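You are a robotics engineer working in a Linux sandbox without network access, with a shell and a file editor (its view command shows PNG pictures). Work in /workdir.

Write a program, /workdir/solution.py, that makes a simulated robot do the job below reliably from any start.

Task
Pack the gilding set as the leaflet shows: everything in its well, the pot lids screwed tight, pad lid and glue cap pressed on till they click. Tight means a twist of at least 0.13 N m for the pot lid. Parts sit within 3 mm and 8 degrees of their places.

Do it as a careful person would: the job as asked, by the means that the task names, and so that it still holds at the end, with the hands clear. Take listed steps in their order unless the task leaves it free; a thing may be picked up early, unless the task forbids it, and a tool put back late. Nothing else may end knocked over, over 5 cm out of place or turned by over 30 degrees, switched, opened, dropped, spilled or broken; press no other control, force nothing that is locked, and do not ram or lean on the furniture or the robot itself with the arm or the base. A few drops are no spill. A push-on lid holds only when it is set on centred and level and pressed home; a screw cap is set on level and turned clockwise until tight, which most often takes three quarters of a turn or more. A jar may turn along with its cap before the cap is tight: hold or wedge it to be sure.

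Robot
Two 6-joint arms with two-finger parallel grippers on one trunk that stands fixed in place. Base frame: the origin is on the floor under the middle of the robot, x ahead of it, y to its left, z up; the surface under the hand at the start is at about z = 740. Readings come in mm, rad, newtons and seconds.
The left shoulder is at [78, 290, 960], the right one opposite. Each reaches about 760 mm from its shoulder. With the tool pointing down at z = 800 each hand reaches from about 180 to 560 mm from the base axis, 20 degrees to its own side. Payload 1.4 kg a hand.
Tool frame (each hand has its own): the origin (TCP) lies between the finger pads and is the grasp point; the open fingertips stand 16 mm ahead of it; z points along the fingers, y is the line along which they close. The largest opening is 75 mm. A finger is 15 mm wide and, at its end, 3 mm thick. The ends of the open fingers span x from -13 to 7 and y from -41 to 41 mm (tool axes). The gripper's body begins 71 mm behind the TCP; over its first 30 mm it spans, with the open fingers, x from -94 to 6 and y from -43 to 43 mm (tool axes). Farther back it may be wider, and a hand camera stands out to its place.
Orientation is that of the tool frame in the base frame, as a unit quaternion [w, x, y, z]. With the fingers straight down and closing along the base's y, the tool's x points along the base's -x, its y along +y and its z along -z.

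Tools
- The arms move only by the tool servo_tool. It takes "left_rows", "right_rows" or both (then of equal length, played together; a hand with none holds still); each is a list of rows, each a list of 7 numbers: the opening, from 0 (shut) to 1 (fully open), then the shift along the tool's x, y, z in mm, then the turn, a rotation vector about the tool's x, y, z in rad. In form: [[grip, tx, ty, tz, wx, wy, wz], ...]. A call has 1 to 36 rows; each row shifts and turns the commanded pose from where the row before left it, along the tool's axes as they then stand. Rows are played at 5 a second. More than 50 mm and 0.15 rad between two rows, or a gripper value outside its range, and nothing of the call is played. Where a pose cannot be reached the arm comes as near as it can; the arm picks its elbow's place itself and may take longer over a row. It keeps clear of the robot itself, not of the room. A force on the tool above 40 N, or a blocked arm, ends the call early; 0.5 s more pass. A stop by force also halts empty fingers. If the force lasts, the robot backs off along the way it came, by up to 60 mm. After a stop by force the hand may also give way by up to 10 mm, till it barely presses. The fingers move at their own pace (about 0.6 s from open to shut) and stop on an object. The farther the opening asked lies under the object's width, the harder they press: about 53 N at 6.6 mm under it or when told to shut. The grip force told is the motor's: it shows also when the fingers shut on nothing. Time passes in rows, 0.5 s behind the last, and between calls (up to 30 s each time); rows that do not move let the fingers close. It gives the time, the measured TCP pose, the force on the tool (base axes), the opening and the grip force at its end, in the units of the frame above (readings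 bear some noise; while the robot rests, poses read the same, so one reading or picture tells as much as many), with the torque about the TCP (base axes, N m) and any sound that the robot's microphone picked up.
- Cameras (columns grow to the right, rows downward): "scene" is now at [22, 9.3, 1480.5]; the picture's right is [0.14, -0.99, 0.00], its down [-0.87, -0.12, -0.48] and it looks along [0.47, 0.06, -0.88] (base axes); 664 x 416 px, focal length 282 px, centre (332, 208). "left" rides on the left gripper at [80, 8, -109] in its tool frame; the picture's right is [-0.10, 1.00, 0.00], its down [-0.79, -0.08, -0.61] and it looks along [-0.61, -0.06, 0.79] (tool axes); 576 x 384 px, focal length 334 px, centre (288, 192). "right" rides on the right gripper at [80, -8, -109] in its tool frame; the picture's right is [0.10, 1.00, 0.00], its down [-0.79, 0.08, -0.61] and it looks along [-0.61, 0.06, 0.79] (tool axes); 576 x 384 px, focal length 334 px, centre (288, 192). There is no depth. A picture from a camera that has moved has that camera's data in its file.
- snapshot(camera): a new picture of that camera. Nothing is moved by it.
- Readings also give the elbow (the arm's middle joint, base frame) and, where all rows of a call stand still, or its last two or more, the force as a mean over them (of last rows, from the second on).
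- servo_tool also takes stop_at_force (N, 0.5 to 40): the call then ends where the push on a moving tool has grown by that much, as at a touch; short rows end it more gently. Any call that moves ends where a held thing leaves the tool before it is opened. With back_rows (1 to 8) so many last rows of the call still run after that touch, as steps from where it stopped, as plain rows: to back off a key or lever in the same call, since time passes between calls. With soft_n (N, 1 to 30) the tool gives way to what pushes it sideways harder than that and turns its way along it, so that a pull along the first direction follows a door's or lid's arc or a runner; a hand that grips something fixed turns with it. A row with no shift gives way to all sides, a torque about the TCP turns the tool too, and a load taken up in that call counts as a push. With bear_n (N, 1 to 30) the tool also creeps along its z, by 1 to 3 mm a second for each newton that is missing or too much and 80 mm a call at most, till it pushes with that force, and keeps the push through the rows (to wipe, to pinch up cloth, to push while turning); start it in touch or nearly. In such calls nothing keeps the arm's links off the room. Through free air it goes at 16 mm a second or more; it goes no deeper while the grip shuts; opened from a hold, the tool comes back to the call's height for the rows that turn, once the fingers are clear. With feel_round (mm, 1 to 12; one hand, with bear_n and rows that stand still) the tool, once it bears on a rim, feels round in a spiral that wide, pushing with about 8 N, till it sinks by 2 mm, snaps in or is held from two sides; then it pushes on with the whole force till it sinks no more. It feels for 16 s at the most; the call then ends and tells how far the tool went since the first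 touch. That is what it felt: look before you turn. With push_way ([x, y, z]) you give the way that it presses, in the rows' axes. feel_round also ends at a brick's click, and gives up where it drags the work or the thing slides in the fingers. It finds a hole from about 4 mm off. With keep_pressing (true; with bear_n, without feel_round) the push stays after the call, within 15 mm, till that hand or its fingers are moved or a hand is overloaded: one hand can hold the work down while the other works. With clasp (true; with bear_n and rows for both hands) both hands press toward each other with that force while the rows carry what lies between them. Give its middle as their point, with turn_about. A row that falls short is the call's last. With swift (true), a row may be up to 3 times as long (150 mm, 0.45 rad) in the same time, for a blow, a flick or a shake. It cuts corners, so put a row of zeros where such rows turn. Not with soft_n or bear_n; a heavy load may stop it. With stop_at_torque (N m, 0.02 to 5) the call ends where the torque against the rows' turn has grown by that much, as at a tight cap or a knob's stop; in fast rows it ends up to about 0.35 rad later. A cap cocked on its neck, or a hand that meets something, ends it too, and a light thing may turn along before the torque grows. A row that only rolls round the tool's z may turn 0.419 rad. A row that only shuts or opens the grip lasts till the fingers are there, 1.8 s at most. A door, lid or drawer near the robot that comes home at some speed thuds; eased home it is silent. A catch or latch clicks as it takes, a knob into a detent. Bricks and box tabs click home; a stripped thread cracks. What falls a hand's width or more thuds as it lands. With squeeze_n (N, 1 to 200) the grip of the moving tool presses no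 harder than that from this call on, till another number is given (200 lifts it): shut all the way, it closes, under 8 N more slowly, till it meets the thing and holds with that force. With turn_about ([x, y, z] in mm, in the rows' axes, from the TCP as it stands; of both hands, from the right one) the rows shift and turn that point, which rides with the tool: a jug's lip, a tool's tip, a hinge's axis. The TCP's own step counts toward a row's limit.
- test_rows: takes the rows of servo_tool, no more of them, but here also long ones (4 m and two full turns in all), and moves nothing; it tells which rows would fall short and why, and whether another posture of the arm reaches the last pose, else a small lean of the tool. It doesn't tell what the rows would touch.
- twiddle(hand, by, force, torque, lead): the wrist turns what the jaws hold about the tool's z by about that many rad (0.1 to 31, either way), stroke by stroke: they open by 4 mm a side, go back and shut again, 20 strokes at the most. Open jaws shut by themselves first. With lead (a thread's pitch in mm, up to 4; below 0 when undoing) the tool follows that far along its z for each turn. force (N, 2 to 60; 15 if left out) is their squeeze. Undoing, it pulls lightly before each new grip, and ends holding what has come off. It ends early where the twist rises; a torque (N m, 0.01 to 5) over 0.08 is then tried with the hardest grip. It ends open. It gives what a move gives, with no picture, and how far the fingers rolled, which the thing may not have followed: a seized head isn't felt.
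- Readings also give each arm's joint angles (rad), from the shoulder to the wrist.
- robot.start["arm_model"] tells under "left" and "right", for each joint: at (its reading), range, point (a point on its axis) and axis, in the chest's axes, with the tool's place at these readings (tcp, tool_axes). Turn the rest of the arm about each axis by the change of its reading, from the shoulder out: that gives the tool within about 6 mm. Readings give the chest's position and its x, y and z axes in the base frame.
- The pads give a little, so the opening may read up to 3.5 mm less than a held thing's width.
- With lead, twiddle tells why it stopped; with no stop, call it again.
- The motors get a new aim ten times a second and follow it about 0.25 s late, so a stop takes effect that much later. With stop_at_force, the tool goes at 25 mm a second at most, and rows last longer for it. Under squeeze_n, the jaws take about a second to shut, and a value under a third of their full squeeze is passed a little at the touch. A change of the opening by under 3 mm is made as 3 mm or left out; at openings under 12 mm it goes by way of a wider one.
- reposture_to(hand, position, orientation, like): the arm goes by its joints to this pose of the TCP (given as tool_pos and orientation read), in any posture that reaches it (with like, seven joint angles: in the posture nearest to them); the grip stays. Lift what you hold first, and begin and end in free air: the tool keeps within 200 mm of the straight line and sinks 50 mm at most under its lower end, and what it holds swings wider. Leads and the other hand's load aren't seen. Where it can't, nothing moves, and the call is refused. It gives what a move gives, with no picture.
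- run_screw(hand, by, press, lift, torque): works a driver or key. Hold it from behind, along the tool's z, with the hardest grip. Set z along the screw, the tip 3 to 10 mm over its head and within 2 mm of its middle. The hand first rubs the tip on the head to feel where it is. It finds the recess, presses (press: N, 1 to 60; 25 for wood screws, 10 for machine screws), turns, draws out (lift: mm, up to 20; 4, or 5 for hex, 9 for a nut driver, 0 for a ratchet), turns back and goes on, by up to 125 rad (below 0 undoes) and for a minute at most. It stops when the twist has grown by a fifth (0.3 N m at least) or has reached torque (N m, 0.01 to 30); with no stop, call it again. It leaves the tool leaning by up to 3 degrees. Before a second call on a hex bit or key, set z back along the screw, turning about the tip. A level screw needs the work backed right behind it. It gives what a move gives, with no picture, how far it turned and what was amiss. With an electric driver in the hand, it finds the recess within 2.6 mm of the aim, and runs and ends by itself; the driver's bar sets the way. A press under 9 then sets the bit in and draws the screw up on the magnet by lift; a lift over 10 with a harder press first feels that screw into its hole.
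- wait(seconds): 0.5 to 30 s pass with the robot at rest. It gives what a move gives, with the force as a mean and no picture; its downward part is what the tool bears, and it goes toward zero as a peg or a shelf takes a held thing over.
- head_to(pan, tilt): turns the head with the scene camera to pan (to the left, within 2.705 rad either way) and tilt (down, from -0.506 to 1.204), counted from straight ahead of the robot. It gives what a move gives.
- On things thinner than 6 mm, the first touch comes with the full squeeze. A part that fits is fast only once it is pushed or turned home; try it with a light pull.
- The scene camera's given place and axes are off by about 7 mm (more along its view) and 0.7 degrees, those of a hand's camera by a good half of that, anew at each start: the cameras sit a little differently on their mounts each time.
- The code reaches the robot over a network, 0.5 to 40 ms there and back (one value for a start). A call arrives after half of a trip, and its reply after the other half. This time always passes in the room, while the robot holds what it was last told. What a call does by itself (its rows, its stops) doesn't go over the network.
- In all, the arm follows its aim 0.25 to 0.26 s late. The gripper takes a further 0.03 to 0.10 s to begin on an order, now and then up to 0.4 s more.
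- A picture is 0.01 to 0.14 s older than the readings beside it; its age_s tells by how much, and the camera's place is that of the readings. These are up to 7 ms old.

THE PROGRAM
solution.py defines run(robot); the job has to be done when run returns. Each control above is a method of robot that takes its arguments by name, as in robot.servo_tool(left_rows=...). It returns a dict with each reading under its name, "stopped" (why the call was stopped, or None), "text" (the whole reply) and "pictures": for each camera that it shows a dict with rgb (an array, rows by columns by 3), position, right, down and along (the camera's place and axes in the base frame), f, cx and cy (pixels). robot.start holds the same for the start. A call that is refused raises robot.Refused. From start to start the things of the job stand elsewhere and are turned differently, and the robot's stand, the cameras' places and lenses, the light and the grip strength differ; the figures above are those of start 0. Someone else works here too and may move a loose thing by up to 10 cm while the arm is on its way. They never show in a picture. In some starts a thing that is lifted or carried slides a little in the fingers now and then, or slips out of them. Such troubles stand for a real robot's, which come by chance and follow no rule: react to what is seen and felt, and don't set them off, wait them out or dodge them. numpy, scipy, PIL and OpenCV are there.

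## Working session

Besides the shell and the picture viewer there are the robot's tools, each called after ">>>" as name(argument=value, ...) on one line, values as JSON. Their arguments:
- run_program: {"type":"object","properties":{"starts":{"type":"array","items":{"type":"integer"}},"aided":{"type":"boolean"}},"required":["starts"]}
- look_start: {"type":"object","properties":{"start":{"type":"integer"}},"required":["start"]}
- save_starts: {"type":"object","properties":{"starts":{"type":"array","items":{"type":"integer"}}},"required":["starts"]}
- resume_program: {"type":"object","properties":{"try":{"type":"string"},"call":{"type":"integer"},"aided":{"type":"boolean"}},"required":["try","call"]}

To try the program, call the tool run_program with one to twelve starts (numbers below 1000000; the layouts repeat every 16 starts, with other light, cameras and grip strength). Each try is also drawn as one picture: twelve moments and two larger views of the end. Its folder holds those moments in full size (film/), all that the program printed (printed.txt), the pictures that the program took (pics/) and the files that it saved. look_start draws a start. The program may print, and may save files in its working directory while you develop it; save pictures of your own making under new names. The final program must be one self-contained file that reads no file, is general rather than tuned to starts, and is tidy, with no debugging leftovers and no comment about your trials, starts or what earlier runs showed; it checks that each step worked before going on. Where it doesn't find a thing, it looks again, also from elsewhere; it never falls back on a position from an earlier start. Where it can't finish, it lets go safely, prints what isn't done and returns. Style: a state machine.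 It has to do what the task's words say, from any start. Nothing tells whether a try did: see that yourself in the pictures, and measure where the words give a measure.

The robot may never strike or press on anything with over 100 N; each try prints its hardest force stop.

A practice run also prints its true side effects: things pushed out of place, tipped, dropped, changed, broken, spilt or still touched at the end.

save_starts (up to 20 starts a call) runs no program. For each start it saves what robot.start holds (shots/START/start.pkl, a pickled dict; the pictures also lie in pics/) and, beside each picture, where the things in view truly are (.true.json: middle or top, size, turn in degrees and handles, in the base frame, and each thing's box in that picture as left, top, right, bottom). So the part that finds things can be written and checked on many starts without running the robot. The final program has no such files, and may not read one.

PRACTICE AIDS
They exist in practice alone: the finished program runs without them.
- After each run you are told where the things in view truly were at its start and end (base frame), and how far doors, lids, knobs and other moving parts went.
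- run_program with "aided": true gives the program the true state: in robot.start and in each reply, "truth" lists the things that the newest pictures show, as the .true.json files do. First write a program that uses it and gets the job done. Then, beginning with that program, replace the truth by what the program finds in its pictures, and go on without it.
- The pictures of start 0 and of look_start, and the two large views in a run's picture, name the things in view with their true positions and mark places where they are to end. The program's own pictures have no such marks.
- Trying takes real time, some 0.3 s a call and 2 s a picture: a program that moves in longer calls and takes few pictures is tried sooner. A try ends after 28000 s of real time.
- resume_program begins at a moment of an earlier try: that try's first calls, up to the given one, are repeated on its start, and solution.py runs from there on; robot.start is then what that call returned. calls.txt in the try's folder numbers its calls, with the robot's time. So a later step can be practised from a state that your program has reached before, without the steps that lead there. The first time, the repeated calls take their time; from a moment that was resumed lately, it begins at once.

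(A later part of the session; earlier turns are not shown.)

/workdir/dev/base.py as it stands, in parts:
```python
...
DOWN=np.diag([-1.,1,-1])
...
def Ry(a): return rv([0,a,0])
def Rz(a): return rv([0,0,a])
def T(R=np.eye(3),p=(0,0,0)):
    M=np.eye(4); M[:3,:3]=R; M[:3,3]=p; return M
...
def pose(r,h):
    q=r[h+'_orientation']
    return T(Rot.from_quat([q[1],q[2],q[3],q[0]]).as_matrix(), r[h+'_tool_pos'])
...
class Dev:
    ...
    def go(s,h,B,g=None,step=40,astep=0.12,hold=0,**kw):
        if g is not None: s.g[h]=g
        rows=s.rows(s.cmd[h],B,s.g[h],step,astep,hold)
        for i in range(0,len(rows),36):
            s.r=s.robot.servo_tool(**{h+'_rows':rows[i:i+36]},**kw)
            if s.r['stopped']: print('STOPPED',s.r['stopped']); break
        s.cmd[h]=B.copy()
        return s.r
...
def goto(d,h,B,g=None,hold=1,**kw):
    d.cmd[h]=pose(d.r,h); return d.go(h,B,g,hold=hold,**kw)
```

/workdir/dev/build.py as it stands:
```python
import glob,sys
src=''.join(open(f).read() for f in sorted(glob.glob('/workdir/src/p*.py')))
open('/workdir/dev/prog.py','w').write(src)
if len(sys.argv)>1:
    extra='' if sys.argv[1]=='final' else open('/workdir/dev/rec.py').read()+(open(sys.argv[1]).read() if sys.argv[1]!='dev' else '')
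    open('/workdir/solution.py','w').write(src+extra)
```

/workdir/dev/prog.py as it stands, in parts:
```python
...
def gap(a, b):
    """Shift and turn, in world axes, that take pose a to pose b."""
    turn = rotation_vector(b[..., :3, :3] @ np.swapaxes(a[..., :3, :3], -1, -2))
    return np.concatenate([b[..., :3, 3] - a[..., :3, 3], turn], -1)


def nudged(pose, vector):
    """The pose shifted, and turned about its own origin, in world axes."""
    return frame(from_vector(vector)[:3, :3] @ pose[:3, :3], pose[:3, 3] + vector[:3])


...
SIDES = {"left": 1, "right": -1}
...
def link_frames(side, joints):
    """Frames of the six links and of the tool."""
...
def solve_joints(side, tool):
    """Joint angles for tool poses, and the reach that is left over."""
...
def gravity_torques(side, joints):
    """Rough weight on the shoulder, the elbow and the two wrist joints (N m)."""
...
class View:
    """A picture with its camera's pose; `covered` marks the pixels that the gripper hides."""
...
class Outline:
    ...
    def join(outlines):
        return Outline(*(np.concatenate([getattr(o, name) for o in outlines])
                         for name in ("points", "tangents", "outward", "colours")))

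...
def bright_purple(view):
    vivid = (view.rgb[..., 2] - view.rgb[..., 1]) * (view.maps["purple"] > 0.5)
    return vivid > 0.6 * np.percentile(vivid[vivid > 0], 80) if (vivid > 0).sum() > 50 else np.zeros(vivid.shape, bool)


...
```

View /workdir/v/a.png

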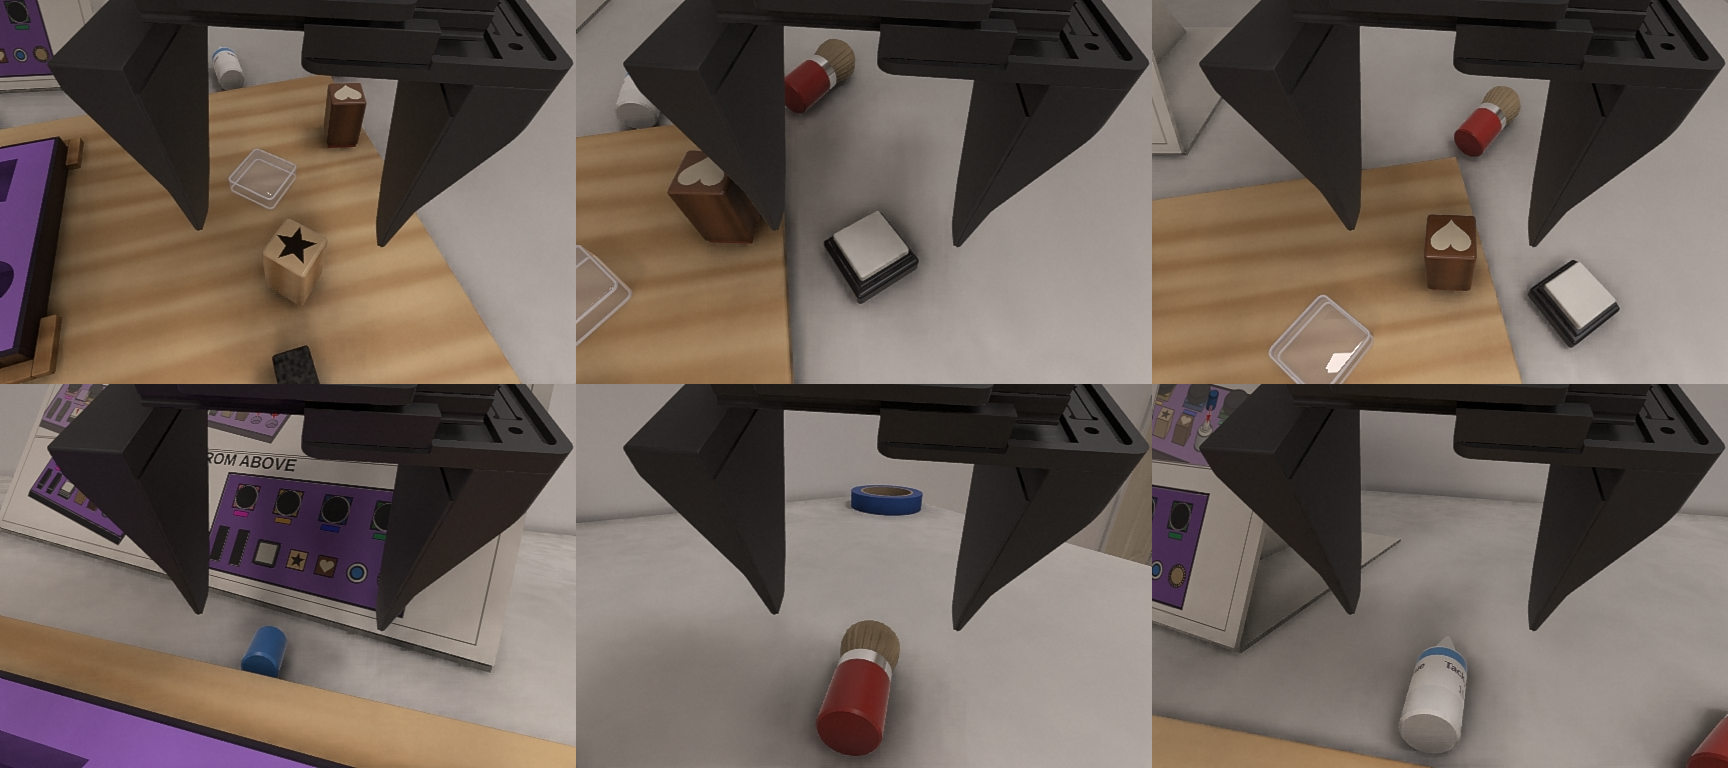

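```bash
cd /workdir/dev; python build.py; cat > lag.py <<'E'
from prog import *
import pickle
from base import pose
np.set_printoptions(precision=2,suppress=True,linewidth=190)
for run in ('005_start0','005_start14','006_start1'):
  L=pickle.load(open(f'/workdir/runs/{run}/log.pkl','rb'))
  for h in SIDES:
    prev=None
    print(run,h)
    for e in L:
        if e['cam']!=h: continue
        c=e['cmd'][h]
        if prev is not None and e['tag']=='tray':
            q=solve_joints(SIDES[h],c)[0]; qr=solve_joints(SIDES[h],pose(e['r'],h))[0]
            g=gap(c,prev)*0.05; qb=solve_joints(SIDES[h],nudged(c,g))[0]
            qq=np.delete(e['r'][h+'_joint angles'],2)
            print(np.degrees(qr-q),np.sign(q-qb).astype(int),gravity_torques(SIDES[h],q),np.degrees(qq-qr))
        prev=c
E
python lag.py | head -80
```

```text
005_start0 left
[-0.24 -0.2  -0.44  0.42 -0.26  0.29] [ 1  1 -1  1  1 -1] [11.37  5.81  0.72 -0.03] [-0.   -0.11  0.11 -0.17 -0.03 -0.05]
[ 0.14 -0.55  0.67 -0.51  0.31 -0.24] [-1  1 -1  1 -1  1] [12.77  5.28  0.21  0.11] [ 0.05  0.04 -0.14  0.11  0.04  0.03]
[ 0.08 -0.08 -0.44  0.2  -0.12 -0.09] [1 1 1 1 1 1] [11.15  5.08 -0.01 -0.11] [ 0.03  0.02 -0.02  0.13 -0.06  0.06]
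[ 0.12 -0.16  0.75 -0.56  0.16  0.1 ] [-1  1 -1  1 -1 -1] [10.66  5.23  0.2   0.07] [-0.05  0.04 -0.09  0.09 -0.13 -0.07]
[-0.08 -0.44  0.38 -0.64 -0.3  -0.37] [ 1  1 -1  1  1  1] [11.69  5.22  0.12 -0.09] [ 0.03 -0.05  0.16 -0.12 -0.04 -0.  ]
[ 0.3   0.02  0.42 -0.18  0.09 -0.  ] [-1 -1  1  1 -1  1] [11.25  5.04  0.02 -0.08] [ 0.01 -0.01  0.02  0.11 -0.04 -0.05]
[-0.08  0.95 -0.5   0.39  0.06  0.2 ] [ 1 -1 -1 -1 -1 -1] [10.96  5.45  0.33  0.11] [ 0.   -0.05 -0.   -0.01  0.02 -0.02]
[ 0.12 -0.35 -0.01 -0.   -0.    0.41] [-1  1  1 -1  1 -1] [12.66  5.38  0.2  -0.15] [-0.02 -0.06  0.11 -0.18  0.02  0.01]
[-0.13  0.83 -0.68  0.15  0.19  0.06] [ 1 -1  1  1 -1 -1] [10.95  5.52  0.44  0.03] [-0.   -0.    0.03  0.04 -0.   -0.02]
[ 0.22  0.52 -0.45  0.31 -0.19 -0.24] [ 1 -1  1 -1  1  1] [10.84  5.76  0.69 -0.04] [ 0.01 -0.01  0.17 -0.1   0.   -0.02]
[ 0.02  0.39 -0.27  0.26 -0.06 -0.45] [-1 -1  1 -1 -1  1] [ 8.86  5.06  0.64 -0.01] [ 0.01  0.03 -0.06  0.07  0.02  0.06]
[-0.31 -0.36 -0.06  0.21  0.19 -0.48] [ 1  1 -1  1 -1  1] [11.04  5.1   0.12  0.15] [ 0.   -0.08 -0.04  0.03 -0.08 -0.03]
[ 0.18 -0.72  0.95 -0.54 -0.16  0.21] [-1  1 -1  1  1 -1] [12.34  5.55  0.37  0.08] [ 0.04 -0.07  0.03 -0.04  0.12  0.  ]
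[-0.01  0.39 -0.13  0.03 -0.24 -0.17] [-1 -1  1 -1  1 -1] [ 9.11  5.28  0.78 -0.1 ] [ 0.03  0.01  0.04 -0.1   0.   -0.06]
[ 0.21 -0.45  0.63 -0.4   0.28  0.19] [-1  1 -1  1 -1 -1] [11.74  5.72  0.55  0.05] [ 0.04  0.03 -0.15  0.1  -0.01  0.03]
005_start0 right
[-4.03 -9.69 14.3  -5.76 -1.08 -3.82] [1 1 1 1 1 1] [10.59  5.19  0.31 -0.11] [ 0.06 -0.05  0.07  0.02  0.04 -0.12]
[ -3.17 -11.52  18.47  -7.23  -0.67  -2.76] [ 1  1 -1  1 -1 -1] [11.96  5.58  0.41  0.02] [ 0.01 -0.06  0.1  -0.1  -0.04 -0.02]
[ -3.1  -10.72  19.07  -7.38   0.58  -3.43] [-1 -1  1 -1 -1  1] [12.21  5.09 -0.02  0.13] [ 0.04 -0.01 -0.01 -0.08 -0.02  0.13]
[ -3.57 -10.15  15.66  -5.54  -0.56  -3.16] [-1 -1  1 -1  1 -1] [10.92  5.37  0.18 -0.02] [ 0.02 -0.07  0.09 -0.14 -0.03 -0.  ]
[ -3.4  -14.14  23.43 -10.4   -1.21  -3.33] [ 1  1 -1  1  1  1] [12.33  5.59  0.43 -0.16] [-0.03  0.09 -0.16  0.11 -0.1  -0.05]
[ -3.36 -10.66  19.6   -7.74  -0.3   -3.96] [-1 -1  1 -1 -1  1] [12.57  5.42  0.27  0.17] [ 0.   -0.14  0.12 -0.15  0.    0.01]
[-3.55 -9.15 15.27 -5.54 -1.21 -2.93] [ 1 -1  1 -1  1 -1] [11.61  5.58  0.49 -0.01] [ 0.   -0.01 -0.02  0.11 -0.07  0.01]
[ -2.3  -11.06  18.39  -7.32  -0.98  -2.61] [ 1  1 -1  1  1  1] [11.57  5.67  0.49 -0.11] [-0.02  0.   -0.16  0.08 -0.01  0.08]
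[ -3.06 -16.69  30.   -13.66  -1.31  -2.57] [-1  1 -1  1 -1 -1] [13.45  5.89  0.76 -0.07] [-0.02 -0.06  0.25 -0.23  0.01 -0.  ]
[-3.89 -9.73 16.42 -5.68  0.62 -4.32] [-1 -1  1 -1 -1  1] [11.34  5.04 -0.11  0.12] [-0.02 -0.02  0.14 -0.13 -0.05 -0.03]
[ -2.2  -14.11  23.04  -9.24  -0.68  -1.72] [ 1  1 -1 -1  1 -1] [12.4   5.7   0.52 -0.08] [ 0.04 -0.04 -0.03 -0.06  0.05  0.02]
[ -2.01 -13.64  22.38  -9.61  -0.85  -2.03] [ 1  1  1 -1  1  1] [12.47  5.6   0.43 -0.16] [-0.05 -0.1   0.02 -0.06  0.08 -0.04]
[-3.59 -9.41 14.34 -4.2  -1.47 -3.13] [-1 -1 -1  1 -1 -1] [11.24  5.91  0.74  0.04] [ 0.1  -0.01 -0.13  0.07  0.14  0.1 ]
[-3.74 -9.64 14.78 -5.56 -1.53 -3.75] [-1  1  1 -1  1  1] [11.6   5.5   0.58  0.02] [ 0.    0.05 -0.11  0.12 -0.04 -0.03]
[ -3.33 -10.41  16.85  -6.48  -1.56  -2.73] [ 1 -1 -1  1  1 -1] [11.66  5.87  0.71 -0.08] [-0.06 -0.08  0.   -0.02  0.01 -0.01]
005_start14 left
[ 0.11 -0.33  0.33 -0.43 -0.19 -0.33] [-1  1 -1  1  1  1] [11.02  5.87  0.77  0.04] [ 0.01 -0.03 -0.02 -0.03  0.09 -0.03]
[-0.01  0.28  0.37 -0.54 -0.4  -0.59] [-1  1 -1  1  1  1] [10.77  5.76  0.61 -0.1 ] [-0.06  0.04 -0.04  0.07 -0.04 -0.09]
[-0.08  0.08 -0.54  0.16  0.25  0.26] [ 1  1  1 -1 -1 -1] [10.38  5.41  0.56 -0.  ] [-0.   -0.06  0.04  0.04  0.07 -0.06]
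[-0.06 -0.24  0.12 -0.36  0.34 -0.45] [ 1  1 -1  1 -1  1] [11.77  5.26  0.22  0.12] [ 0.01 -0.02 -0.08  0.12 -0.03  0.03]
[ 0.08  0.51 -0.97  0.41  0.26 -0.38] [-1 -1  1 -1 -1  1] [12.29  5.2   0.15  0.19] [ 0.04 -0.1   0.09 -0.07  0.01  0.07]
[-0.19  0.8  -0.73  0.18 -0.24 -0.34] [ 1 -1  1  1  1  1] [ 9.73  5.3   0.18 -0.08] [ 0.05 -0.05  0.08 -0.03 -0.02 -0.06]
[-0.03  0.04 -0.4   0.5  -0.24 -0.17] [ 1  1 -1 -1  1  1] [10.56  5.4   0.41 -0.12] [-0.05 -0.09 -0.03 -0.1  -0.07 -0.1 ]
[ 0.05  0.49 -0.08 -0.36  0.14 -0.04] [-1 -1  1  1 -1 -1] [8.27 5.44 0.6  0.11] [-0.08 -0.02  0.02 -0.04 -0.09  0.04]
[-0.04 -0.19  0.06 -0.17 -0.43 -0.42] [-1  1 -1  1  1  1] [ 9.61  5.4   0.38 -0.13] [ 0.04 -0.04  0.1  -0.08  0.    0.01]
[-0.31 -0.38  0.26 -0.34 -0.04  0.1 ] [ 1  1 -1  1 -1 -1] [11.43  5.2   0.12  0.03] [ 0.09 -0.04  0.03 -0.01 -0.01  0.  ]
[-0.26  0.95 -0.96  0.75  0.08 -0.34] [ 1 -1  1 -1 -1  1] [11.21  5.67  0.58  0.09] [ 0.   -0.07  0.17 -0.06 -0.06 -0.01]
[-0.25  0.33 -0.04 -0.15 -0.29 -0.29] [ 1  1 -1  1  1  1] [ 9.86  5.49  0.58 -0.14] [-0.   -0.01 -0.11  0.09  0.07  0.12]
[-0.06 -0.18  0.06 -0.26 -0.31 -0.01] [-1  1 -1  1  1 -1] [11.49  4.98 -0.17 -0.11] [-0.02  0.05 -0.15  0.15  0.04  0.05]
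[-0.27  0.41 -0.25  0.19  0.23  0.2 ] [-1 -1  1 -1 -1 -1] [9.17 5.71 0.84 0.01] [ 0.    0.02  0.05  0.02 -0.04  0.03]
[-0.02 -0.3   0.2  -0.43 -0.19 -0.28] [-1  1 -1  1 -1  1] [ 9.63  5.36  0.42 -0.04] [-0.1  -0.09  0.11 -0.1  -0.08 -0.01]
005_start14 right
[ 0.07  0.07  0.26 -0.08  0.03  0.06] [-1  1  1 -1 -1 -1] [9.4  4.78 0.16 0.04] [ 0.03  0.02 -0.04  0.07 -0.03  0.  ]
[-0.13 -0.85  1.09 -0.83 -0.22 -0.22] [ 1  1 -1  1  1  1] [10.85  5.23  0.31 -0.25] [-0.05 -0.01  0.07 -0.14  0.06  0.03]
[ 0.09  0.31  0.13 -0.03  0.27 -0.52] [-1 -1  1 -1 -1  1] [10.52  5.1   0.36 -0.18] [ 0.03 -0.01  0.02 -0.07  0.03  0.09]
[ 0.05 -0.51  0.44 -0.53  0.33  0.37] [-1  1 -1  1 -1 -1] [11.32  5.28  0.17  0.2 ] [-0.04 -0.05  0.09 -0.12  0.01 -0.01]
[ 0.01 -0.85  0.8  -0.66 -0.18 -0.38] [ 1  1 -1  1  1  1] [12.64  5.61  0.43 -0.08] [-0.05 -0.01  0.06 -0.05 -0.09  0.07]
[-0.11 -0.8   1.06 -0.69  0.16 -0.46] [-1  1 -1  1 -1  1] [13.01  5.12 -0.06  0.04] [ 0.   -0.04  0.09  0.04 -0.05  0.05]
[ 0.01 -0.22  0.91 -0.86 -0.26 -0.34] [ 1  1 -1  1  1  1] [ 9.81  5.26  0.18 -0.26] [-0.01 -0.   -0.12  0.15  0.01 -0.1 ]
[ 0.18 -0.98  1.21 -0.8   0.57  0.43] [-1  1 -1  1 -1 -1] [12.64  4.92 -0.26  0.08] [ 0.01 -0.03  0.14 -0.03 -0.03 -0.04]
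[-0.19  0.32  0.    0.24  0.18  0.31] [ 1 -1  1 -1 -1 -1] [10.97  5.58  0.68 -0.  ] [ 0.02 -0.05  0.06  0.02  0.    0.05]
[-0.19 -0.46  0.58 -0.38  0.03 -0.43] [ 1  1 -1  1 -1  1] [12.24  5.26  0.09 -0.06] [ 0.02 -0.17  0.14 -0.06 -0.   -0.11]
[ 0.03 -0.49  0.28 -0.02  0.21  0.23] [-1  1 -1  1 -1 -1] [11.87  5.39  0.23  0.13] [ 0.05 -0.1   0.22 -0.12  0.05  0.02]
[-0.06 -1.15  1.43 -0.83 -0.16  0.1 ] [ 1  1 -1  1  1 -1] [13.05  5.19  0.02  0.04] [-0.01  0.19 -0.48  0.28 -0.01 -0.07]
[-0.24 -0.02  0.19  0.06 -0.42 -0.31] [ 1 -1  1 -1  1  1] [10.66  5.91  0.89  0.02] [-0.05  0.06 -0.15  0.14 -0.09 -0.01]
[ 0.04 -0.86  0.91 -0.53  0.07 -0.52] [-1  1 -1  1 -1  1] [12.9   5.45  0.27  0.14] [-0.01 -0.03  0.18 -0.02 -0.09 -0.06]
[-0.01 -0.41  0.14 -0.06 -0.05 -0.  ] [-1  1 -1  1 -1 -1] [12.82  5.03 -0.15  0.19] [ 0.01 -0.09  0.14 -0.17  0.03 -0.05]
006_start1 left
[-0.05  0.06  0.84 -0.48 -0.5   0.16] [ 1  1 -1  1 -1  1] [12.05  5.39  0.23  0.02] [-0.   -0.09  0.1  -0.12  0.02 -0.  ]
[-0.12  0.47 -0.72  0.75 -0.19  0.19] [ 1 -1 -1 -1  1 -1] [12.31  5.61  0.43 -0.03] [ 0.01  0.12 -0.08  0.02 -0.01 -0.04]
[-0.    0.8  -0.86  0.4   0.12  0.19] [ 1 -1  1 -1  1 -1] [11.02  4.93 -0.01 -0.18] [-0.03 -0.06  0.1  -0.06 -0.04 -0.07]
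[-0.03 -0.6   1.06 -0.48  0.2  -0.57] [ 1 -1  1 -1  1  1] [12.7   5.43  0.25  0.05] [ 0.05  0.18 -0.4   0.22  0.02  0.07]
[ 0.43  0.27 -0.51  0.32 -0.29  0.23] [-1 -1  1 -1  1  1] [11.01  4.98 -0.01 -0.02] [ 0.04  0.03 -0.01  0.03  0.04  0.06]
[-0.5  -0.16  0.33 -0.22 -0.31  0.24] [ 1 -1  1 -1  1 -1] [10.55  5.22  0.14 -0.09] [ 0.01  0.03 -0.12  0.12  0.    0.05]
006_start1 right
[-0.36 -0.03  0.18  0.59 -0.62  0.31] [ 1  1 -1  1  1  1] [ 9.76  5.56  0.82 -0.06] [-0.05 -0.08  0.09 -0.11  0.01  0.05]
[ 0.07 -0.32  0.16 -0.39  0.76 -0.32] [ 1  1 -1  1 -1  1] [11.89  5.33  0.2   0.13] [-0.01 -0.03  0.01 -0.09  0.09  0.01]
[-0.07  0.01 -0.26  0.14 -0.53  0.07] [ 1  1 -1  1  1  1] [12.09  5.22  0.04 -0.05] [ 0.11  0.05 -0.08  0.05  0.12 -0.02]
[ 0.21  1.03 -1.9   0.92  0.33  0.1 ] [-1  1 -1 -1 -1 -1] [13.29  5.72  0.54  0.01] [ 0.01 -0.04  0.19 -0.14  0.09  0.06]
[-0.26  0.75 -0.33  0.52 -0.03 -0.6 ] [ 1 -1  1 -1 -1  1] [12.93  5.46  0.28  0.11] [ 0.05 -0.12  0.02 -0.09 -0.02 -0.08]
[ 0.25 -0.36  0.89 -0.88  0.01  1.03] [-1 -1  1 -1 -1 -1] [10.9   5.63  0.77  0.08] [ 0.01 -0.07  0.09 -0.01  0.02 -0.  ]
```

```bash
cd /workdir; cat > solution.py <<'E'
import sys; sys.path.insert(0,'/workdir/dev')
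from base import *
import prog
def run(robot):
    d=Dev(robot); h='left'; out=[]
    goto(d,'right',T(DOWN,[250,-480,1000]))
    B=T(Rz(-.4)@Ry(-.35)@DOWN,[500,60,900]); goto(d,h,B,hold=2)
    q0=prog.solve_joints(1,B)[0]; fk=lambda q: prog.link_frames(1,q)[-1]
    def rec(tag): out.append((tag,d.cmd[h].copy(),pose(d.r,h),d.r[h+'_joint angles'],d.r[h+'_ft_force'],d.r[h+'_wrist_torque'],d.r['time_s']))
    rec('start')
    for i in range(3): d.r=robot.wait(seconds=1); rec('wait')
    for a in list(np.arange(0,1.51,.15))+list(np.arange(1.35,-1.51,-.15))+list(np.arange(-1.35,.01,.15)):
        d.go(h,fk(q0+np.radians(a)*np.array([1,1,-1,1,1,1]))); rec('ramp')
    rng=np.random.default_rng(0)
    for k in range(6):
        B2=prog.nudged(B,np.r_[rng.normal(size=3)*30,rng.normal(size=3)*.1]); d.go(h,B2,hold=1); rec('far')
        for i in range(5):
            d.go(h,prog.nudged(d.cmd[h],prog.gap(pose(d.r,h),B2))); rec('A'); out[-1]+=(B2,)
    for k in range(6):
        B2=prog.nudged(B,np.r_[rng.normal(size=3)*30,rng.normal(size=3)*.1]); d.go(h,B2,hold=1); rec('far')
        for i in range(3):
            q=prog.solve_joints(1,B2 if i==0 else prog.nudged(d.cmd[h],prog.gap(pose(d.r,h),B2)))[0]
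            rows=[]
            for a in (.7,.7,-.55,-.55,.4,.4,-.25,-.25,0):
                P=fk(q+np.radians(a)*np.array([1,1,-1,1,1,1])); rows+=d.rows(d.cmd[h],P,1); d.cmd[h]=P
            d.r=robot.servo_tool(left_rows=rows); rec('D'); out[-1]+=(B2,)
    pickle.dump(out,open('out.pkl','wb'))
E
```

```text
(no output)
```

>>> run_program(starts=[0,1])

```text
start 0: the program ran to its end; ended at 117 s after 106 calls; force stops 0; side effects: none; picture: runs/007_start0/film.png
truly, at the start (base frame, mm): magenta flake pot middle [598.0, 124.0, 766.0], turned -96.0 degrees; gold flake pot middle [398.0, 407.0, 766.0], turned 132.0 degrees; blue flake pot middle [422.0, 301.0, 766.0], turned -143.0 degrees; green flake pot middle [308.0, 442.0, 760.0], turned 102.0 degrees; set sponge middle [547.0, -198.0, 763.0], turned -128.0 degrees; set sponge middle [326.0, -236.0, 763.0], turned 66.0 degrees; felt glue pad middle [280.0, -93.0, 757.0], turned -145.0 degrees; new star stamp middle [402.0, -303.0, 772.0], turned 57.0 degrees; new heart stamp middle [474.0, -274.0, 772.0], turned -1.0 degrees; tacky glue dropper middle [320.0, -342.0, 770.0], turned -133.0 degrees; stubby dusting brush middle [362.0, -62.0, 782.0], turned -108.0 degrees; pot lid middle [332.0, 350.0, 756.0], turned -90.0 degrees; pot lid middle [356.0, 74.0, 756.0], turned 113.0 degrees; pot lid middle [357.0, 261.0, 756.0], turned -108.0 degrees; pot lid middle [507.0, 480.0, 745.0], turned -99.0 degrees; glue pad lid middle [447.0, -230.0, 757.0], turned -90.0 degrees
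truly, at the end (base frame, mm): magenta flake pot middle [598.0, 124.0, 766.0], turned -96.0 degrees; gold flake pot middle [398.0, 407.0, 766.0], turned 132.0 degrees; blue flake pot middle [422.0, 301.0, 766.0], turned -143.0 degrees; green flake pot middle [308.0, 442.0, 760.0], turned 102.0 degrees; set sponge middle [547.0, -198.0, 763.0], turned -128.0 degrees; set sponge middle [326.0, -236.0, 763.0], turned 66.0 degrees; felt glue pad middle [280.0, -93.0, 757.0], turned -145.0 degrees; new star stamp middle [402.0, -303.0, 772.0], turned 57.0 degrees; new heart stamp middle [474.0, -274.0, 772.0], turned -1.0 degrees; tacky glue dropper middle [320.0, -342.0, 770.0], turned -133.0 degrees; stubby dusting brush middle [362.0, -62.0, 782.0], turned -108.0 degrees; pot lid middle [332.0, 350.0, 756.0], turned -90.0 degrees; pot lid middle [356.0, 74.0, 756.0], turned 113.0 degrees; pot lid middle [357.0, 261.0, 756.0], turned -108.0 degrees; pot lid middle [507.0, 480.0, 745.0], turned -99.0 degrees; glue pad lid middle [447.0, -230.0, 757.0], turned -90.0 degrees

start 1: the program ran to its end; ended at 116 s after 106 calls; force stops 0; side effects: none; picture: runs/007_start1/film.png
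truly, at the start (base frame, mm): gold flake pot middle [400.0, 312.0, 766.0], turned -46.0 degrees; blue flake pot middle [464.0, 336.0, 766.0], turned 80.0 degrees; green flake pot middle [376.0, 233.0, 766.0], turned 38.0 degrees; set sponge middle [332.0, -163.0, 763.0], turned -32.0 degrees; set sponge middle [347.0, -265.0, 763.0], turned -90.0 degrees; felt glue pad middle [488.0, -411.0, 749.0], turned -69.0 degrees; new star stamp middle [412.0, -279.0, 772.0], turned -48.0 degrees; new heart stamp middle [515.0, -347.0, 772.0], turned 77.0 degrees; tacky glue dropper middle [643.0, -278.0, 752.0], turned 92.0 degrees; stubby dusting brush middle [632.0, -402.0, 754.0], turned 56.0 degrees; pot lid middle [332.0, 300.0, 756.0], turned -90.0 degrees; pot lid middle [365.0, 110.0, 756.0], turned -123.0 degrees; pot lid middle [287.0, 106.0, 755.0], turned -66.0 degrees; pot lid middle [552.0, 358.0, 756.0], turned 117.0 degrees; dropper cap middle [618.0, -67.0, 748.0], turned 4.0 degrees; gilding set project board middle [447.0, 0.0, 748.0], turned -90.0 degrees
truly, at the end (base frame, mm): magenta flake pot middle [569.0, 249.0, 766.0], turned -127.0 degrees; gold flake pot middle [400.0, 312.0, 766.0], turned -46.0 degrees; blue flake pot middle [464.0, 336.0, 766.0], turned 80.0 degrees; green flake pot middle [376.0, 233.0, 766.0], turned 38.0 degrees; set sponge middle [332.0, -163.0, 763.0], turned -32.0 degrees; set sponge middle [347.0, -265.0, 763.0], turned -90.0 degrees; felt glue pad middle [488.0, -411.0, 749.0], turned -69.0 degrees; new star stamp middle [412.0, -279.0, 772.0], turned -48.0 degrees; new heart stamp middle [515.0, -347.0, 772.0], turned 77.0 degrees; tacky glue dropper middle [643.0, -278.0, 752.0], turned 92.0 degrees; stubby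 dusting brush middle [632.0, -402.0, 754.0], turned 56.0 degrees; pot lid middle [332.0, 300.0, 756.0], turned -90.0 degrees; pot lid middle [365.0, 110.0, 756.0], turned -123.0 degrees; pot lid middle [287.0, 106.0, 755.0], turned -66.0 degrees; pot lid middle [552.0, 358.0, 756.0], turned 117.0 degrees; dropper cap middle [618.0, -67.0, 748.0], turned 4.0 degrees
```

```bash
cd /workdir/dev; cat > lag2.py <<'E'
from prog import *
import pickle,sys
np.set_printoptions(precision=2,suppress=True,linewidth=190)
O=pickle.load(open(f'/workdir/runs/007_start{sys.argv[1]}/out.pkl','rb'))
q0=solve_joints(1,O[0][1])[0]
for o in O:
    tag,c,p,qq,f,t,tm=o[:7]
    q=solve_joints(1,c)[0]; qr=solve_joints(1,p)[0]
    if tag in('start','wait','ramp'): print(tag,round(np.degrees(q-q0)[0],2),np.degrees(qr-q),np.array(f),np.array(t))
    else: print(tag,gap(o[7] if len(o)>7 else c,p)*[1,1,1,57,57,57],np.degrees(qr-q),np.array(f),np.array(t))
E
python lag2.py 0
```

```text
start 0.0 [ 0.05 -0.73  0.82 -0.29 -0.08  0.13] [ 1.3 -0.7  0.5] [ 0.01 -0.02  0.  ]
wait 0.0 [ 0.04 -0.77  0.91 -0.34 -0.08  0.12] [ 1.3 -1.3 -0.3] [0.03 0.01 0.01]
wait 0.0 [ 0.04 -0.77  0.91 -0.34 -0.08  0.12] [ 0.9 -1.4  1.2] [0.01 0.02 0.04]
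wait 0.0 [ 0.03 -0.78  0.94 -0.35 -0.08  0.11] [ 1.4 -1.   0.9] [0.03 0.01 0.04]
ramp 0.0 [ 0.03 -0.78  0.94 -0.35 -0.08  0.11] [ 1.3 -0.9  0.6] [0.04 0.   0.  ]
ramp 0.15 [-0.03 -0.72  0.82 -0.29 -0.15 -0.07] [-8.7  4.6 -1.7] [-0.03 -0.01 -0.01]
ramp 0.3 [ 0.02 -0.45  0.22 -0.04 -0.02 -0.08] [-3.8  1.9 -0.7] [-0.01 -0.01 -0.05]
ramp 0.45 [ 0.03 -0.68  0.58 -0.46 -0.2  -0.17] [-2.1  1.2 -0.2] [-0.01  0.01  0.  ]
ramp 0.6 [-0.13 -0.72  0.52 -0.4  -0.39 -0.32] [-0.1  1.   0.3] [0.01 0.01 0.03]
ramp 0.75 [-0.14 -0.36  0.17 -0.16 -0.38 -0.36] [-2.7  1.4 -0.6] [-0.03  0.   -0.03]
ramp 0.9 [-0.07 -0.37  0.15 -0.23 -0.29  0.04] [-2.5  2.4 -1.4] [ 0.01 -0.03 -0.06]
ramp 1.05 [-0.12 -0.45  0.24 -0.39 -0.41 -0.02] [0.  1.  0.6] [-0.02  0.03 -0.04]
ramp 1.2 [-0.16 -0.27  0.08 -0.19 -0.53 -0.16] [-2.8  1.8  0.1] [ 0.   -0.03 -0.02]
ramp 1.35 [-0.07 -0.27 -0.12 -0.07 -0.41 -0.24] [-4.5  2.6 -0.3] [-0.01  0.04 -0.01]
ramp 1.5 [-0.17 -0.43  0.13 -0.29 -0.54 -0.33] [-1.6  1.3 -0.9] [-0.03  0.02 -0.01]
ramp 1.35 [-0.03 -0.3   0.01 -0.16 -0.4  -0.19] [ 2.4 -0.8  1. ] [-0.01  0.01 -0.03]
ramp 1.2 [ 0.1  -0.15 -0.12  0.01 -0.15 -0.08] [-1.9  0.8 -0.4] [-0.01 -0.01  0.01]
ramp 1.05 [ 0.25 -0.   -0.24  0.13  0.    0.07] [-1.9  1.4 -0.5] [-0.01  0.   -0.01]
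ramp 0.9 [ 0.22  0.11 -0.35  0.12  0.04  0.17] [-0.1 -0.6  0.1] [-0.04  0.    0.02]
ramp 0.75 [ 0.28  0.26 -0.45  0.22  0.16  0.23] [ 2.1 -1.2  1.1] [0.   0.02 0.03]
ramp 0.6 [ 0.19  0.42 -0.02 -0.18  0.02  0.45] [ 1.5 -1.8 -0.6] [0.02 0.02 0.03]
ramp 0.45 [ 0.24  0.53 -0.14 -0.02  0.14  0.5 ] [-1.2  0.5 -0.7] [ 0.03 -0.03  0.01]
ramp 0.3 [ 0.2   0.63 -0.32  0.2   0.23  0.47] [ 2.4 -1.7  0.4] [-0.01  0.    0.02]
ramp 0.15 [ 0.31  0.32  0.2  -0.09  0.37  0.21] [ 2.6 -1.5  0.4] [0.04 0.02 0.06]
ramp 0.0 [0.32 0.5  0.05 0.02 0.48 0.23] [ 1.  -0.7 -0.2] [-0.03 -0.02  0.02]
ramp -0.15 [ 0.21  0.2   0.56 -0.41  0.19  0.28] [ 1.5 -0.1 -0.1] [0.05 0.04 0.02]
ramp -0.3 [ 0.21  0.17  0.68 -0.45  0.35  0.41] [-0.3 -0.5 -1.5] [0.01 0.   0.01]
ramp -0.45 [ 0.36  0.35  0.25 -0.05  0.5   0.56] [-6.5  4.6 -2.1] [-0.01 -0.06 -0.03]
ramp -0.6 [ 0.34  0.11  0.4  -0.41  0.22  0.22] [10.2 -6.5  1. ] [ 0.11  0.05 -0.02]
ramp -0.75 [ 0.31  0.36  0.27 -0.15  0.27  0.35] [ 0.6 -0.8  0. ] [-0.01  0.02  0.02]
ramp -0.9 [0.28 0.49 0.11 0.02 0.35 0.33] [-0.4  0.6 -0.7] [-0.03 -0.01  0.02]
ramp -1.05 [ 0.08  0.05  0.72 -0.63 -0.08 -0.04] [ 3.  -2.1  1.1] [0.02 0.04 0.03]
ramp -1.2 [ 0.2   0.15  0.68 -0.52  0.09  0.21] [-0.8 -0.3 -1.5] [-0.02 -0.02  0.03]
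ramp -1.35 [ 0.2   0.39  0.1  -0.03  0.29  0.18] [ 0.4 -1.3 -0.1] [0.03 0.01 0.04]
ramp -1.5 [ 0.16  0.53 -0.09  0.15  0.26  0.17] [-1.4  0.1 -1.7] [-0.02  0.01  0.02]
ramp -1.35 [ 0.21  0.44  0.01 -0.02  0.14 -0.02] [-5.2  2.7 -1.8] [ 0.02  0.03 -0.01]
ramp -1.2 [ 0.08  0.12  0.37 -0.34 -0.08 -0.13] [ 9.2 -4.6  1.6] [0.05 0.06 0.01]
ramp -1.05 [-0.12  0.04  0.59 -0.48 -0.17 -0.35] [ 2.4 -2.6  0.1] [ 0.03 -0.01 -0.01]
ramp -0.9 [-0.1  -0.21  0.69 -0.34 -0.18 -0.34] [-4.9  2.7 -1.6] [-0.02 -0.07 -0.04]
ramp -0.75 [-0.17 -0.36  0.76 -0.45 -0.41 -0.41] [-0.1 -0.1 -0.8] [ 0.   -0.02 -0.04]
ramp -0.6 [-0.15 -0.53  0.95 -0.57 -0.33 -0.06] [-2.6  1.4 -1. ] [-0.02  0.01 -0.03]
ramp -0.45 [-0.01 -0.31  0.01 -0.03 -0.15 -0.1 ] [ 5.3 -1.2  1.2] [ 0.    0.02 -0.09]
ramp -0.3 [-0.15 -0.32  0.01 -0.06 -0.33 -0.23] [-2.3  1.6  0.2] [-0.03 -0.02 -0.05]
ramp -0.15 [-0.17 -0.49  0.35 -0.38 -0.45 -0.36] [ 0.4 -0.4  1.2] [ 0.03  0.02 -0.04]
ramp 0.0 [-0.03 -0.39  0.42 -0.36 -0.2  -0.05] [-9.4  5.2 -2.4] [-0.05 -0.05 -0.08]
far [-2.37  0.36 -5.41 -0.03  0.58 -0.39] [-0.03 -0.11  1.32 -0.73 -0.45 -0.27] [ 0.2  0.5 -1.2] [-0.02  0.   -0.03]
A [ 3.13  0.56  7.29 -0.28 -0.65  0.3 ] [-0.23 -0.2  -0.04  0.01 -0.34 -0.2 ] [ 9.1 -4.7  2.5] [ 0.06  0.07 -0.03]
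A [ 0.43  0.36 -0.41  0.11 -0.02  0.13] [-0.25 -0.09 -0.14  0.05 -0.19 -0.14] [ 8.1 -4.3  1.9] [0.04 0.07 0.02]
A [-0.87 -1.24 -1.01  0.13 -0.02  0.02] [-0.02 -0.08  0.05 -0.1   0.02  0.04] [ 2.6 -1.6  1.2] [-0.01  0.05 -0.06]
A [-0.57  0.06 -1.91  0.15  0.2   0.13] [ 0.02  0.08  0.16 -0.1   0.11  0.19] [-5.5  2.7 -2.1] [-0.03 -0.03  0.  ]
A [-0.97 -1.04 -2.31  0.05 -0.   -0.11] [ 0.2  -0.02  0.86 -0.67  0.17  0.24] [-8.1  5.5 -2.6] [-0.04 -0.04 -0.08]
far [-0.22 -0.01  2.81 -0.32 -0.44  0.03] [-0.03 -0.72  0.76 -0.57 -0.12  0.06] [-0.9  1.7  1.1] [-0.01  0.04  0.07]
A [-1.02 -0.11 -1.19  0.1  -0.04  0.09] [ 0.07 -0.94  1.41 -1.01  0.07  0.18] [-1.   1.1  0.4] [-0.04  0.02 -0.05]
A [ 0.78  0.89 -0.79 -0.1   0.23  0.13] [-0.11 -0.63  1.02 -0.75 -0.12  0.21] [-10.3   3.4  -1.2] [-0.07 -0.07  0.09]
A [ 0.58 -0.51 -0.09 -0.08 -0.04 -0.2 ] [-0.11 -0.48  0.79 -0.73 -0.26  0.05] [ 4.  -1.2  1. ] [-0.01  0.05  0.06]
A [ 0.08 -0.71 -0.89  0.28 -0.12 -0.24] [ 0.05 -0.33  0.72 -0.8  -0.02 -0.16] [-1.4  0.8 -1.2] [-0.04 -0.02 -0.03]
A [ 0.38 -0.71  0.91 -0.07  0.1  -0.08] [ 0.07 -0.12  0.12 -0.35 -0.14 -0.17] [ 3.4 -0.1  0.6] [ 0.06  0.02 -0.03]
far [-1.45 -0.84 -2.72 -0.05  0.5  -0.25] [ 0.06  0.37  0.    0.02 -0.37 -0.05] [ 1.5 -1.4  0. ] [0.   0.03 0.01]
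A [-0.65  0.06 -0.32  0.11 -0.1   0.07] [ 0.17  0.25  0.26 -0.14 -0.16  0.06] [ 0.7 -0.7  0.3] [-0.02  0.01 -0.02]
A [-0.05  0.56 -0.12  0.2  -0.12  0.21] [ 0.21  0.19  0.38 -0.19  0.16  0.19] [-0.4  1.2 -0.1] [ 0.   -0.02 -0.04]
A [ 0.65 -0.34  1.08 -0.13 -0.05  0.14] [ 0.18  0.17  0.18 -0.08  0.13  0.32] [-0.4  0.1 -1.1] [-0.01  0.02 -0.02]
A [ 0.95 -0.64  0.98 -0.15 -0.08 -0.35] [ 0.12  0.22 -0.09 -0.01 -0.12 -0.01] [-7.4  3.8 -0.1] [-0.04 -0.07  0.08]
A [ 0.85 -0.74  0.98 -0.04 -0.18  0.17] [ 0.18  0.23 -0.31  0.02  0.03  0.17] [ 1.5 -1.   0.1] [ 0.02 -0.01 -0.04]
far [ 1.85 -4.48  1.16 -0.46 -0.2  -0.22] [ 0.25  0.59 -1.26  0.31 -0.28  0.13] [-3.   1.4 -1.3] [-0.06 -0.02  0.01]
A [ 0.75  0.42 -2.34  0.04  0.17  0.01] [ 0.15  0.94 -1.38  0.23 -0.36  0.06] [ 9.7 -6.2  1.4] [0.06 0.07 0.06]
A [-0.55  0.12 -2.84  0.33  0.46  0.07] [ 0.2   1.52 -1.81  0.66 -0.24  0.15] [-4.   2.1 -1.7] [-0.04 -0.04 -0.02]
A [-1.65 -0.18  0.86  0.05  0.04 -0.12] [ 0.31  1.15 -1.36  0.64 -0.23  0.13] [ 9.5 -5.1  0.4] [ 0.04  0.07 -0.06]
A [-1.15  2.62 -0.34  0.24  0.12  0.17] [ 0.16  0.8  -0.69  0.54 -0.07  0.09] [-2.9  1.9 -1.5] [-0.03 -0.04  0.03]
A [-0.25  0.22  2.16 -0.04 -0.29 -0.03] [ 0.18  0.34 -0.34  0.36  0.02  0.05] [ 6.4 -3.2  0.9] [ 0.05  0.08 -0.01]
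far [-0.7  -1.42  3.6  -0.1  -0.61 -0.25] [ 0.23 -0.77  0.68 -0.49  0.15 -0.09] [-0.9  0.9  0.8] [0.04 0.   0.  ]
A [-0.8   0.78 -2.7   0.1   0.21  0.09] [ 0.19 -0.74  1.18 -0.8   0.17 -0.05] [-10.2   5.3  -2. ] [-0.01 -0.09  0.01]
A [ 1.4  -0.52 -0.4  -0.13  0.11 -0.08] [ 0.11 -0.25  0.4  -0.46 -0.05 -0.12] [-3.   2.6  0.1] [-0.05 -0.01 -0.01]
A [ 0.7  -0.42 -0.7   0.1   0.21  0.09] [ 0.13  0.27 -0.42  0.07 -0.01 -0.03] [ 4.9 -1.3  0.7] [ 0.04 -0.01  0.01]
A [-2.    0.28 -2.6   0.16  0.42 -0.04] [ 0.18  0.32 -0.01  0.07 -0.04 -0.  ] [ 2.3 -1.7  1.3] [ 0.09  0.04 -0.04]
A [-1.3   0.58 -1.7   0.01  0.34  0.05] [ 0.14  0.31  0.31  0.06 -0.16  0.07] [ 5.1 -2.5  0.7] [0.04 0.03 0.03]
far [-0.71 -1.32 -1.72  0.19  0.25 -0.49] [ 0.19  0.39 -0.31  0.2  -0.06 -0.31] [-3.   2.5 -1.1] [-0.06 -0.04 -0.06]
A [ 0.59 -0.42 -0.02 -0.16  0.09  0.05] [ 0.12  0.58 -0.63  0.33 -0.25 -0.27] [ 2.3 -1.7  0.3] [-0.02 -0.01 -0.03]
A [-0.21  0.68 -0.32 -0.18  0.09  0.16] [-0.    0.43 -0.3   0.14 -0.43 -0.18] [ 8.2 -6.6  1.1] [0.03 0.06 0.04]
A [-0.91  0.28 -0.72  0.08  0.16  0.08] [ 0.02  0.41 -0.12  0.18 -0.41 -0.07] [-2.   1.8 -1.4] [-0.02 -0.04  0.02]
A [ 0.09 -1.42  2.18 -0.21 -0.26 -0.08] [ 0.15  0.21 -0.25  0.17 -0.43 -0.01] [ 8.  -4.1  1.4] [0.   0.09 0.03]
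A [ 0.09  0.88  1.18  0.13 -0.08  0.21] [ 0.11  0.09 -0.32  0.37 -0.23  0.11] [-1.7  0.7 -1.4] [-0.02  0.01  0.  ]
far [-1.49  0.39 -4.12  0.3   0.67 -0.23] [ 0.01  0.39  0.15  0.14 -0.2  -0.17] [ 0.4  0.1 -0.5] [ 0.   -0.03 -0.01]
D [-1.29 -0.91 -1.02 -0.27  0.17 -0.14] [ 0.06 -0.19  0.5  -0.31 -0.33  0.03] [-2.3  0.8 -1.8] [-0.05  0.   -0.03]
D [ 1.31  0.39  0.78  0.01 -0.13  0.01] [-0.04 -0.07  0.16 -0.22 -0.28 -0.08] [ 0.2 -0.4 -0.5] [0.   0.02 0.01]
D [-1.39  0.09 -1.42  0.23  0.1  -0.28] [ 0.09 -0.23  0.74 -0.49 -0.21 -0.29] [ 7.9 -6.2  1.7] [ 0.05  0.06 -0.03]
far [-8.88 -4.54  8.37  1.62 -3.8  -0.28] [ 1.84 -4.11  5.24 -3.96  3.32  0.75] [ 0.1 -0.6 -1.7] [-0.02 -0.11  0.04]
D [-23.68  -1.24  -1.93   1.9   -2.46  -0.66] [  2.1  -13.34  25.43 -13.57   3.02   0.73] [ 9.6 -4.3  2.4] [ 0.    0.07 -0.02]
D [-23.28  11.06 -13.53   0.01   0.31   0.17] [  1.78 -13.71  27.02 -14.64   2.8    0.71] [-2.6  0.2 -2. ] [ 0.01 -0.03  0.02]
D [-21.68   7.66  -7.13  -0.13  -0.28  -0.16] [  1.85 -12.65  24.42 -13.4    2.78   0.61] [12.5 -5.6  2.6] [-0.02  0.06 -0.06]
far [-11.35  -6.15   1.48   2.08  -2.22  -0.34] [ 2.03 -5.15  9.11 -5.32  3.2   0.46] [ 4.1 -1.8  0.8] [-0.01  0.    0.01]
D [-13.15  -6.25   0.68   1.94  -2.1   -0.72] [ 2.04 -5.59 10.06 -5.75  2.89  0.18] [-10.9   4.8  -3.4] [-0.05 -0.13 -0.03]
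D [ 0.75 -2.45  5.18 -0.2  -0.39  0.13] [ 2.15 -8.63 15.15 -8.36  2.89  0.52] [-11.6   4.1  -3. ] [-0.04 -0.05 -0.03]
D [ 0.45  2.55 -3.32  0.19  0.38  0.03] [ 1.88 -7.78 14.16 -7.8   2.82  0.28] [-6.5  3.4 -1.3] [ 0.   -0.02 -0.01]
far [-12.45  -5.65  -3.8    2.05  -2.05  -0.64] [ 2.62 -2.    4.35 -2.82  3.42  0.64] [ 1.8 -2.1  0.5] [0.   0.05 0.  ]
D [-12.05  -4.45  -0.8    2.    -2.51  -0.41] [ 2.56 -2.53  4.58 -2.92  3.69  0.7 ] [-0.8  0.6  0.2] [ 0.01 -0.01 -0.03]
D [ 0.75 -1.55  0.5  -0.31  0.22  0.03] [ 2.42 -2.58  4.5  -2.93  3.24  0.83] [0.2 0.1 0.4] [ 0.04 -0.02 -0.02]
D [-1.15  2.55 -1.1   0.25 -0.02 -0.06] [ 2.31 -2.95  5.33 -3.3   3.37  0.57] [-2.2  1.9 -1.8] [-0.07 -0.03 -0.05]
far [-12.21  -4.61  -0.98   1.9   -3.02  -0.41] [ 2.37 -6.12 11.42 -6.78  3.74  0.69] [-2.9  2.6 -1.3] [-0.03 -0.02 -0.01]
D [-13.11  -6.31  -2.28   1.71  -2.41  -0.61] [ 2.41 -5.48 10.51 -6.12  3.21  0.73] [-1.   0.9 -1.6] [ 0.02 -0.04 -0.02]
D [-3.61 -0.61 -2.98  0.33  0.08  0.2 ] [  2.68 -13.46  27.08 -14.62   3.54   1.17] [-8.7  6.5 -4.2] [-0.02 -0.08 -0.02]
D [-1.21  1.69  2.82 -0.07 -0.   -0.35] [  2.53 -12.74  24.79 -13.12   3.32   0.73] [-9.7  5.3 -4.5] [-0.07 -0.05 -0.01]
far [-12.6   -5.11  -0.2    2.33  -2.21  -0.24] [ 2.04 -4.9   8.57 -5.04  3.44  0.36] [10.  -3.7  1.5] [0.01 0.11 0.05]
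D [-12.5   -6.41   1.8    2.11  -2.45  -0.49] [ 2.12 -5.06  8.47 -5.07  3.25  0.26] [-3.6  1.1 -2.4] [ 0.02 -0.05 -0.03]
D [ 2.5   0.29  0.9  -0.45 -0.11 -0.13] [ 1.74 -6.01 10.37 -6.35  2.61  0.08] [-0.1 -0.2 -0.8] [ 0.02 -0.03  0.01]
D [-0.9   1.79 -2.8   0.15  0.45  0.27] [ 1.61 -5.73 10.36 -6.14  2.67  0.19] [ 3.9 -1.5  1.2] [-0.02  0.06  0.01]
```

```bash
cd /workdir/dev; cat > wb.py <<'E'
from prog import *
import pickle
np.set_printoptions(precision=2,suppress=True,linewidth=190)
for s in range(16):
    d=pickle.load(open(f'/workdir/shots/{s}/start.pkl','rb')); o=[]
    for c in ('scene','left','right'):
        v=View(d['pictures'][c],np.eye(4)); m=bright_purple(v)
        f=v.rgb; w=(f[...,0]/(f[...,1]+1)>1.15)&(f[...,1]/(f[...,2]+1)>1.3)&(f[...,0]>110)
        o.append(f"{c} {m.sum():6d} {np.median(f[m],0) if m.sum() else ''} {np.median(f[w],0) if w.sum() else ''}")
    print(s,' | '.join(o))
for run in ('005_start0','005_start14','006_start1','006_start4'):
  L=pickle.load(open(f'/workdir/runs/{run}/log.pkl','rb'))
  for h in SIDES:
    print(run,h,[tuple(np.median((v:=View(e['pic'],np.eye(4))).rgb[bright_purple(v)],0).astype(int).tolist()) for e in L if e['cam']==h and e['tag']=='tray'][:6])
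E
python wb.py
```

```text
0 scene   2788 [160. 100. 169.] [179. 134.  88.] | left  13617 [135.  92. 167.] [165. 137.  96.] | right  14325 [141. 100. 181.] [168. 141.  97.]
1 scene   2266 [127.  88. 166.] [151. 125.  91.] | left  15529 [130.  85. 155.] [156. 124.  86.] | right   3711 [139.  91. 166.] [167. 130.  90.]
2 scene   2436 [149. 102. 182.] [181. 147. 106.] | left  14545 [167. 114. 208.] [194. 162. 119.] | right    977 [149.  99. 177.] [172. 136.  95.]
3 scene   2825 [122.  83. 151.] [153. 127.  90.] | left  12784 [140.  90. 161.] [161. 128.  89.] | right   9023 [156. 103. 182.] [186. 149. 103.]
4 scene   3924 [146. 100. 180.] [167. 136.  96.] | left  21080 [142. 102. 188.] [145. 122.  85.] | right  15580 [125.  86. 155.] [163. 135.  94.]
5 scene   4281 [142. 102. 183.] [149. 126.  88.] | left   9965 [128.  89. 163.] [155. 130.  93.] | right   1103 [141.  92. 161.] [165. 126.  85.]
6 scene   3521 [130.  91. 159.] [152. 126.  87.] | left  18373 [146.  97. 169.] [165. 133.  90.] | right  14531 [127.  85. 150.] [148. 121.  82.]
7 scene   2148 [119.  90. 172.] [150. 128.  93.] | left   9019 [136. 100. 193.] [137. 116.  84.] | right   3203 [157. 115. 212.] [161. 138. 102.]
8 scene   4660 [119.  82. 145.] [135. 110.  76.] | left  20291 [113.  80. 147.] [130. 108.  74.] | right  14976 [69. 44. 82.] [112.  93.  65.]
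9 scene   2569 [108.  77. 142.] [133. 111.  78.] | left  17085 [118.  81. 148.] [140. 115.  81.] | right  10655 [121.  85. 156.] [138. 116.  81.]
10 scene   3638 [132.  88. 159.] [159. 129.  91.] | left   9543 [141.  98. 180.] [177. 149. 108.] | right   2182 [121.  81. 148.] [145. 117.  82.]
11 scene   2905 [170. 116. 203.] [188. 150. 104.] | left  17178 [126.  85. 155.] [138. 111.  78.] | right  15172 [124.  87. 161.] [137. 116.  81.]
12 scene   3925 [150. 106. 189.] [162. 135.  94.] | left   4608 [171. 119. 209.] [182. 150. 105.] | right  11291 [164. 116. 208.] [190. 161. 116.]
13 scene   3174 [140.  94. 165.] [162. 131.  89.] | left   7649 [140.  96. 171.] [160. 133.  92.] | right  11780 [150.  98. 169.] [178. 141.  96.]
14 scene   4550 [136.  83. 146.] [165. 122.  83.] | left  13981 [112.  77. 141.] [133. 110.  78.] | right  14389 [124.  86. 161.] [154. 128.  94.]
15 scene   4577 [117.  79. 145.] [149. 121.  86.] | left  18988 [113.  75. 140.] [140. 112.  79.] | right  21182 [125.  85. 156.] [160. 131.  93.]
005_start0 left [(141, 95, 175), (134, 91, 166), (145, 98, 180), (133, 90, 167), (123, 83, 154), (130, 88, 162)]
005_start0 right [(132, 93, 169), (121, 85, 156), (138, 98, 177), (143, 101, 184), (138, 97, 177), (144, 101, 184)]
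005_start14 left [(133, 92, 167), (117, 80, 148), (117, 80, 148), (123, 84, 156), (100, 68, 128), (121, 83, 153)]
005_start14 right [(129, 88, 168), (110, 75, 143), (128, 88, 166), (116, 79, 152), (127, 87, 165), (147, 100, 189)]
006_start1 left [(131, 86, 157), (116, 76, 140), (103, 67, 125), (105, 69, 128), (113, 73, 137), (107, 69, 129)]
006_start1 right [(105, 69, 126), (113, 74, 138), (121, 79, 147), (121, 79, 148), (116, 75, 141), (106, 69, 128)]
006_start4 left [(149, 108, 199), (141, 102, 188), (134, 96, 179), (138, 99, 184), (132, 95, 177), (136, 98, 181)]
006_start4 right [(98, 67, 124), (76, 51, 96), (103, 70, 131), (94, 64, 119), (88, 60, 111), (95, 65, 120)]
```

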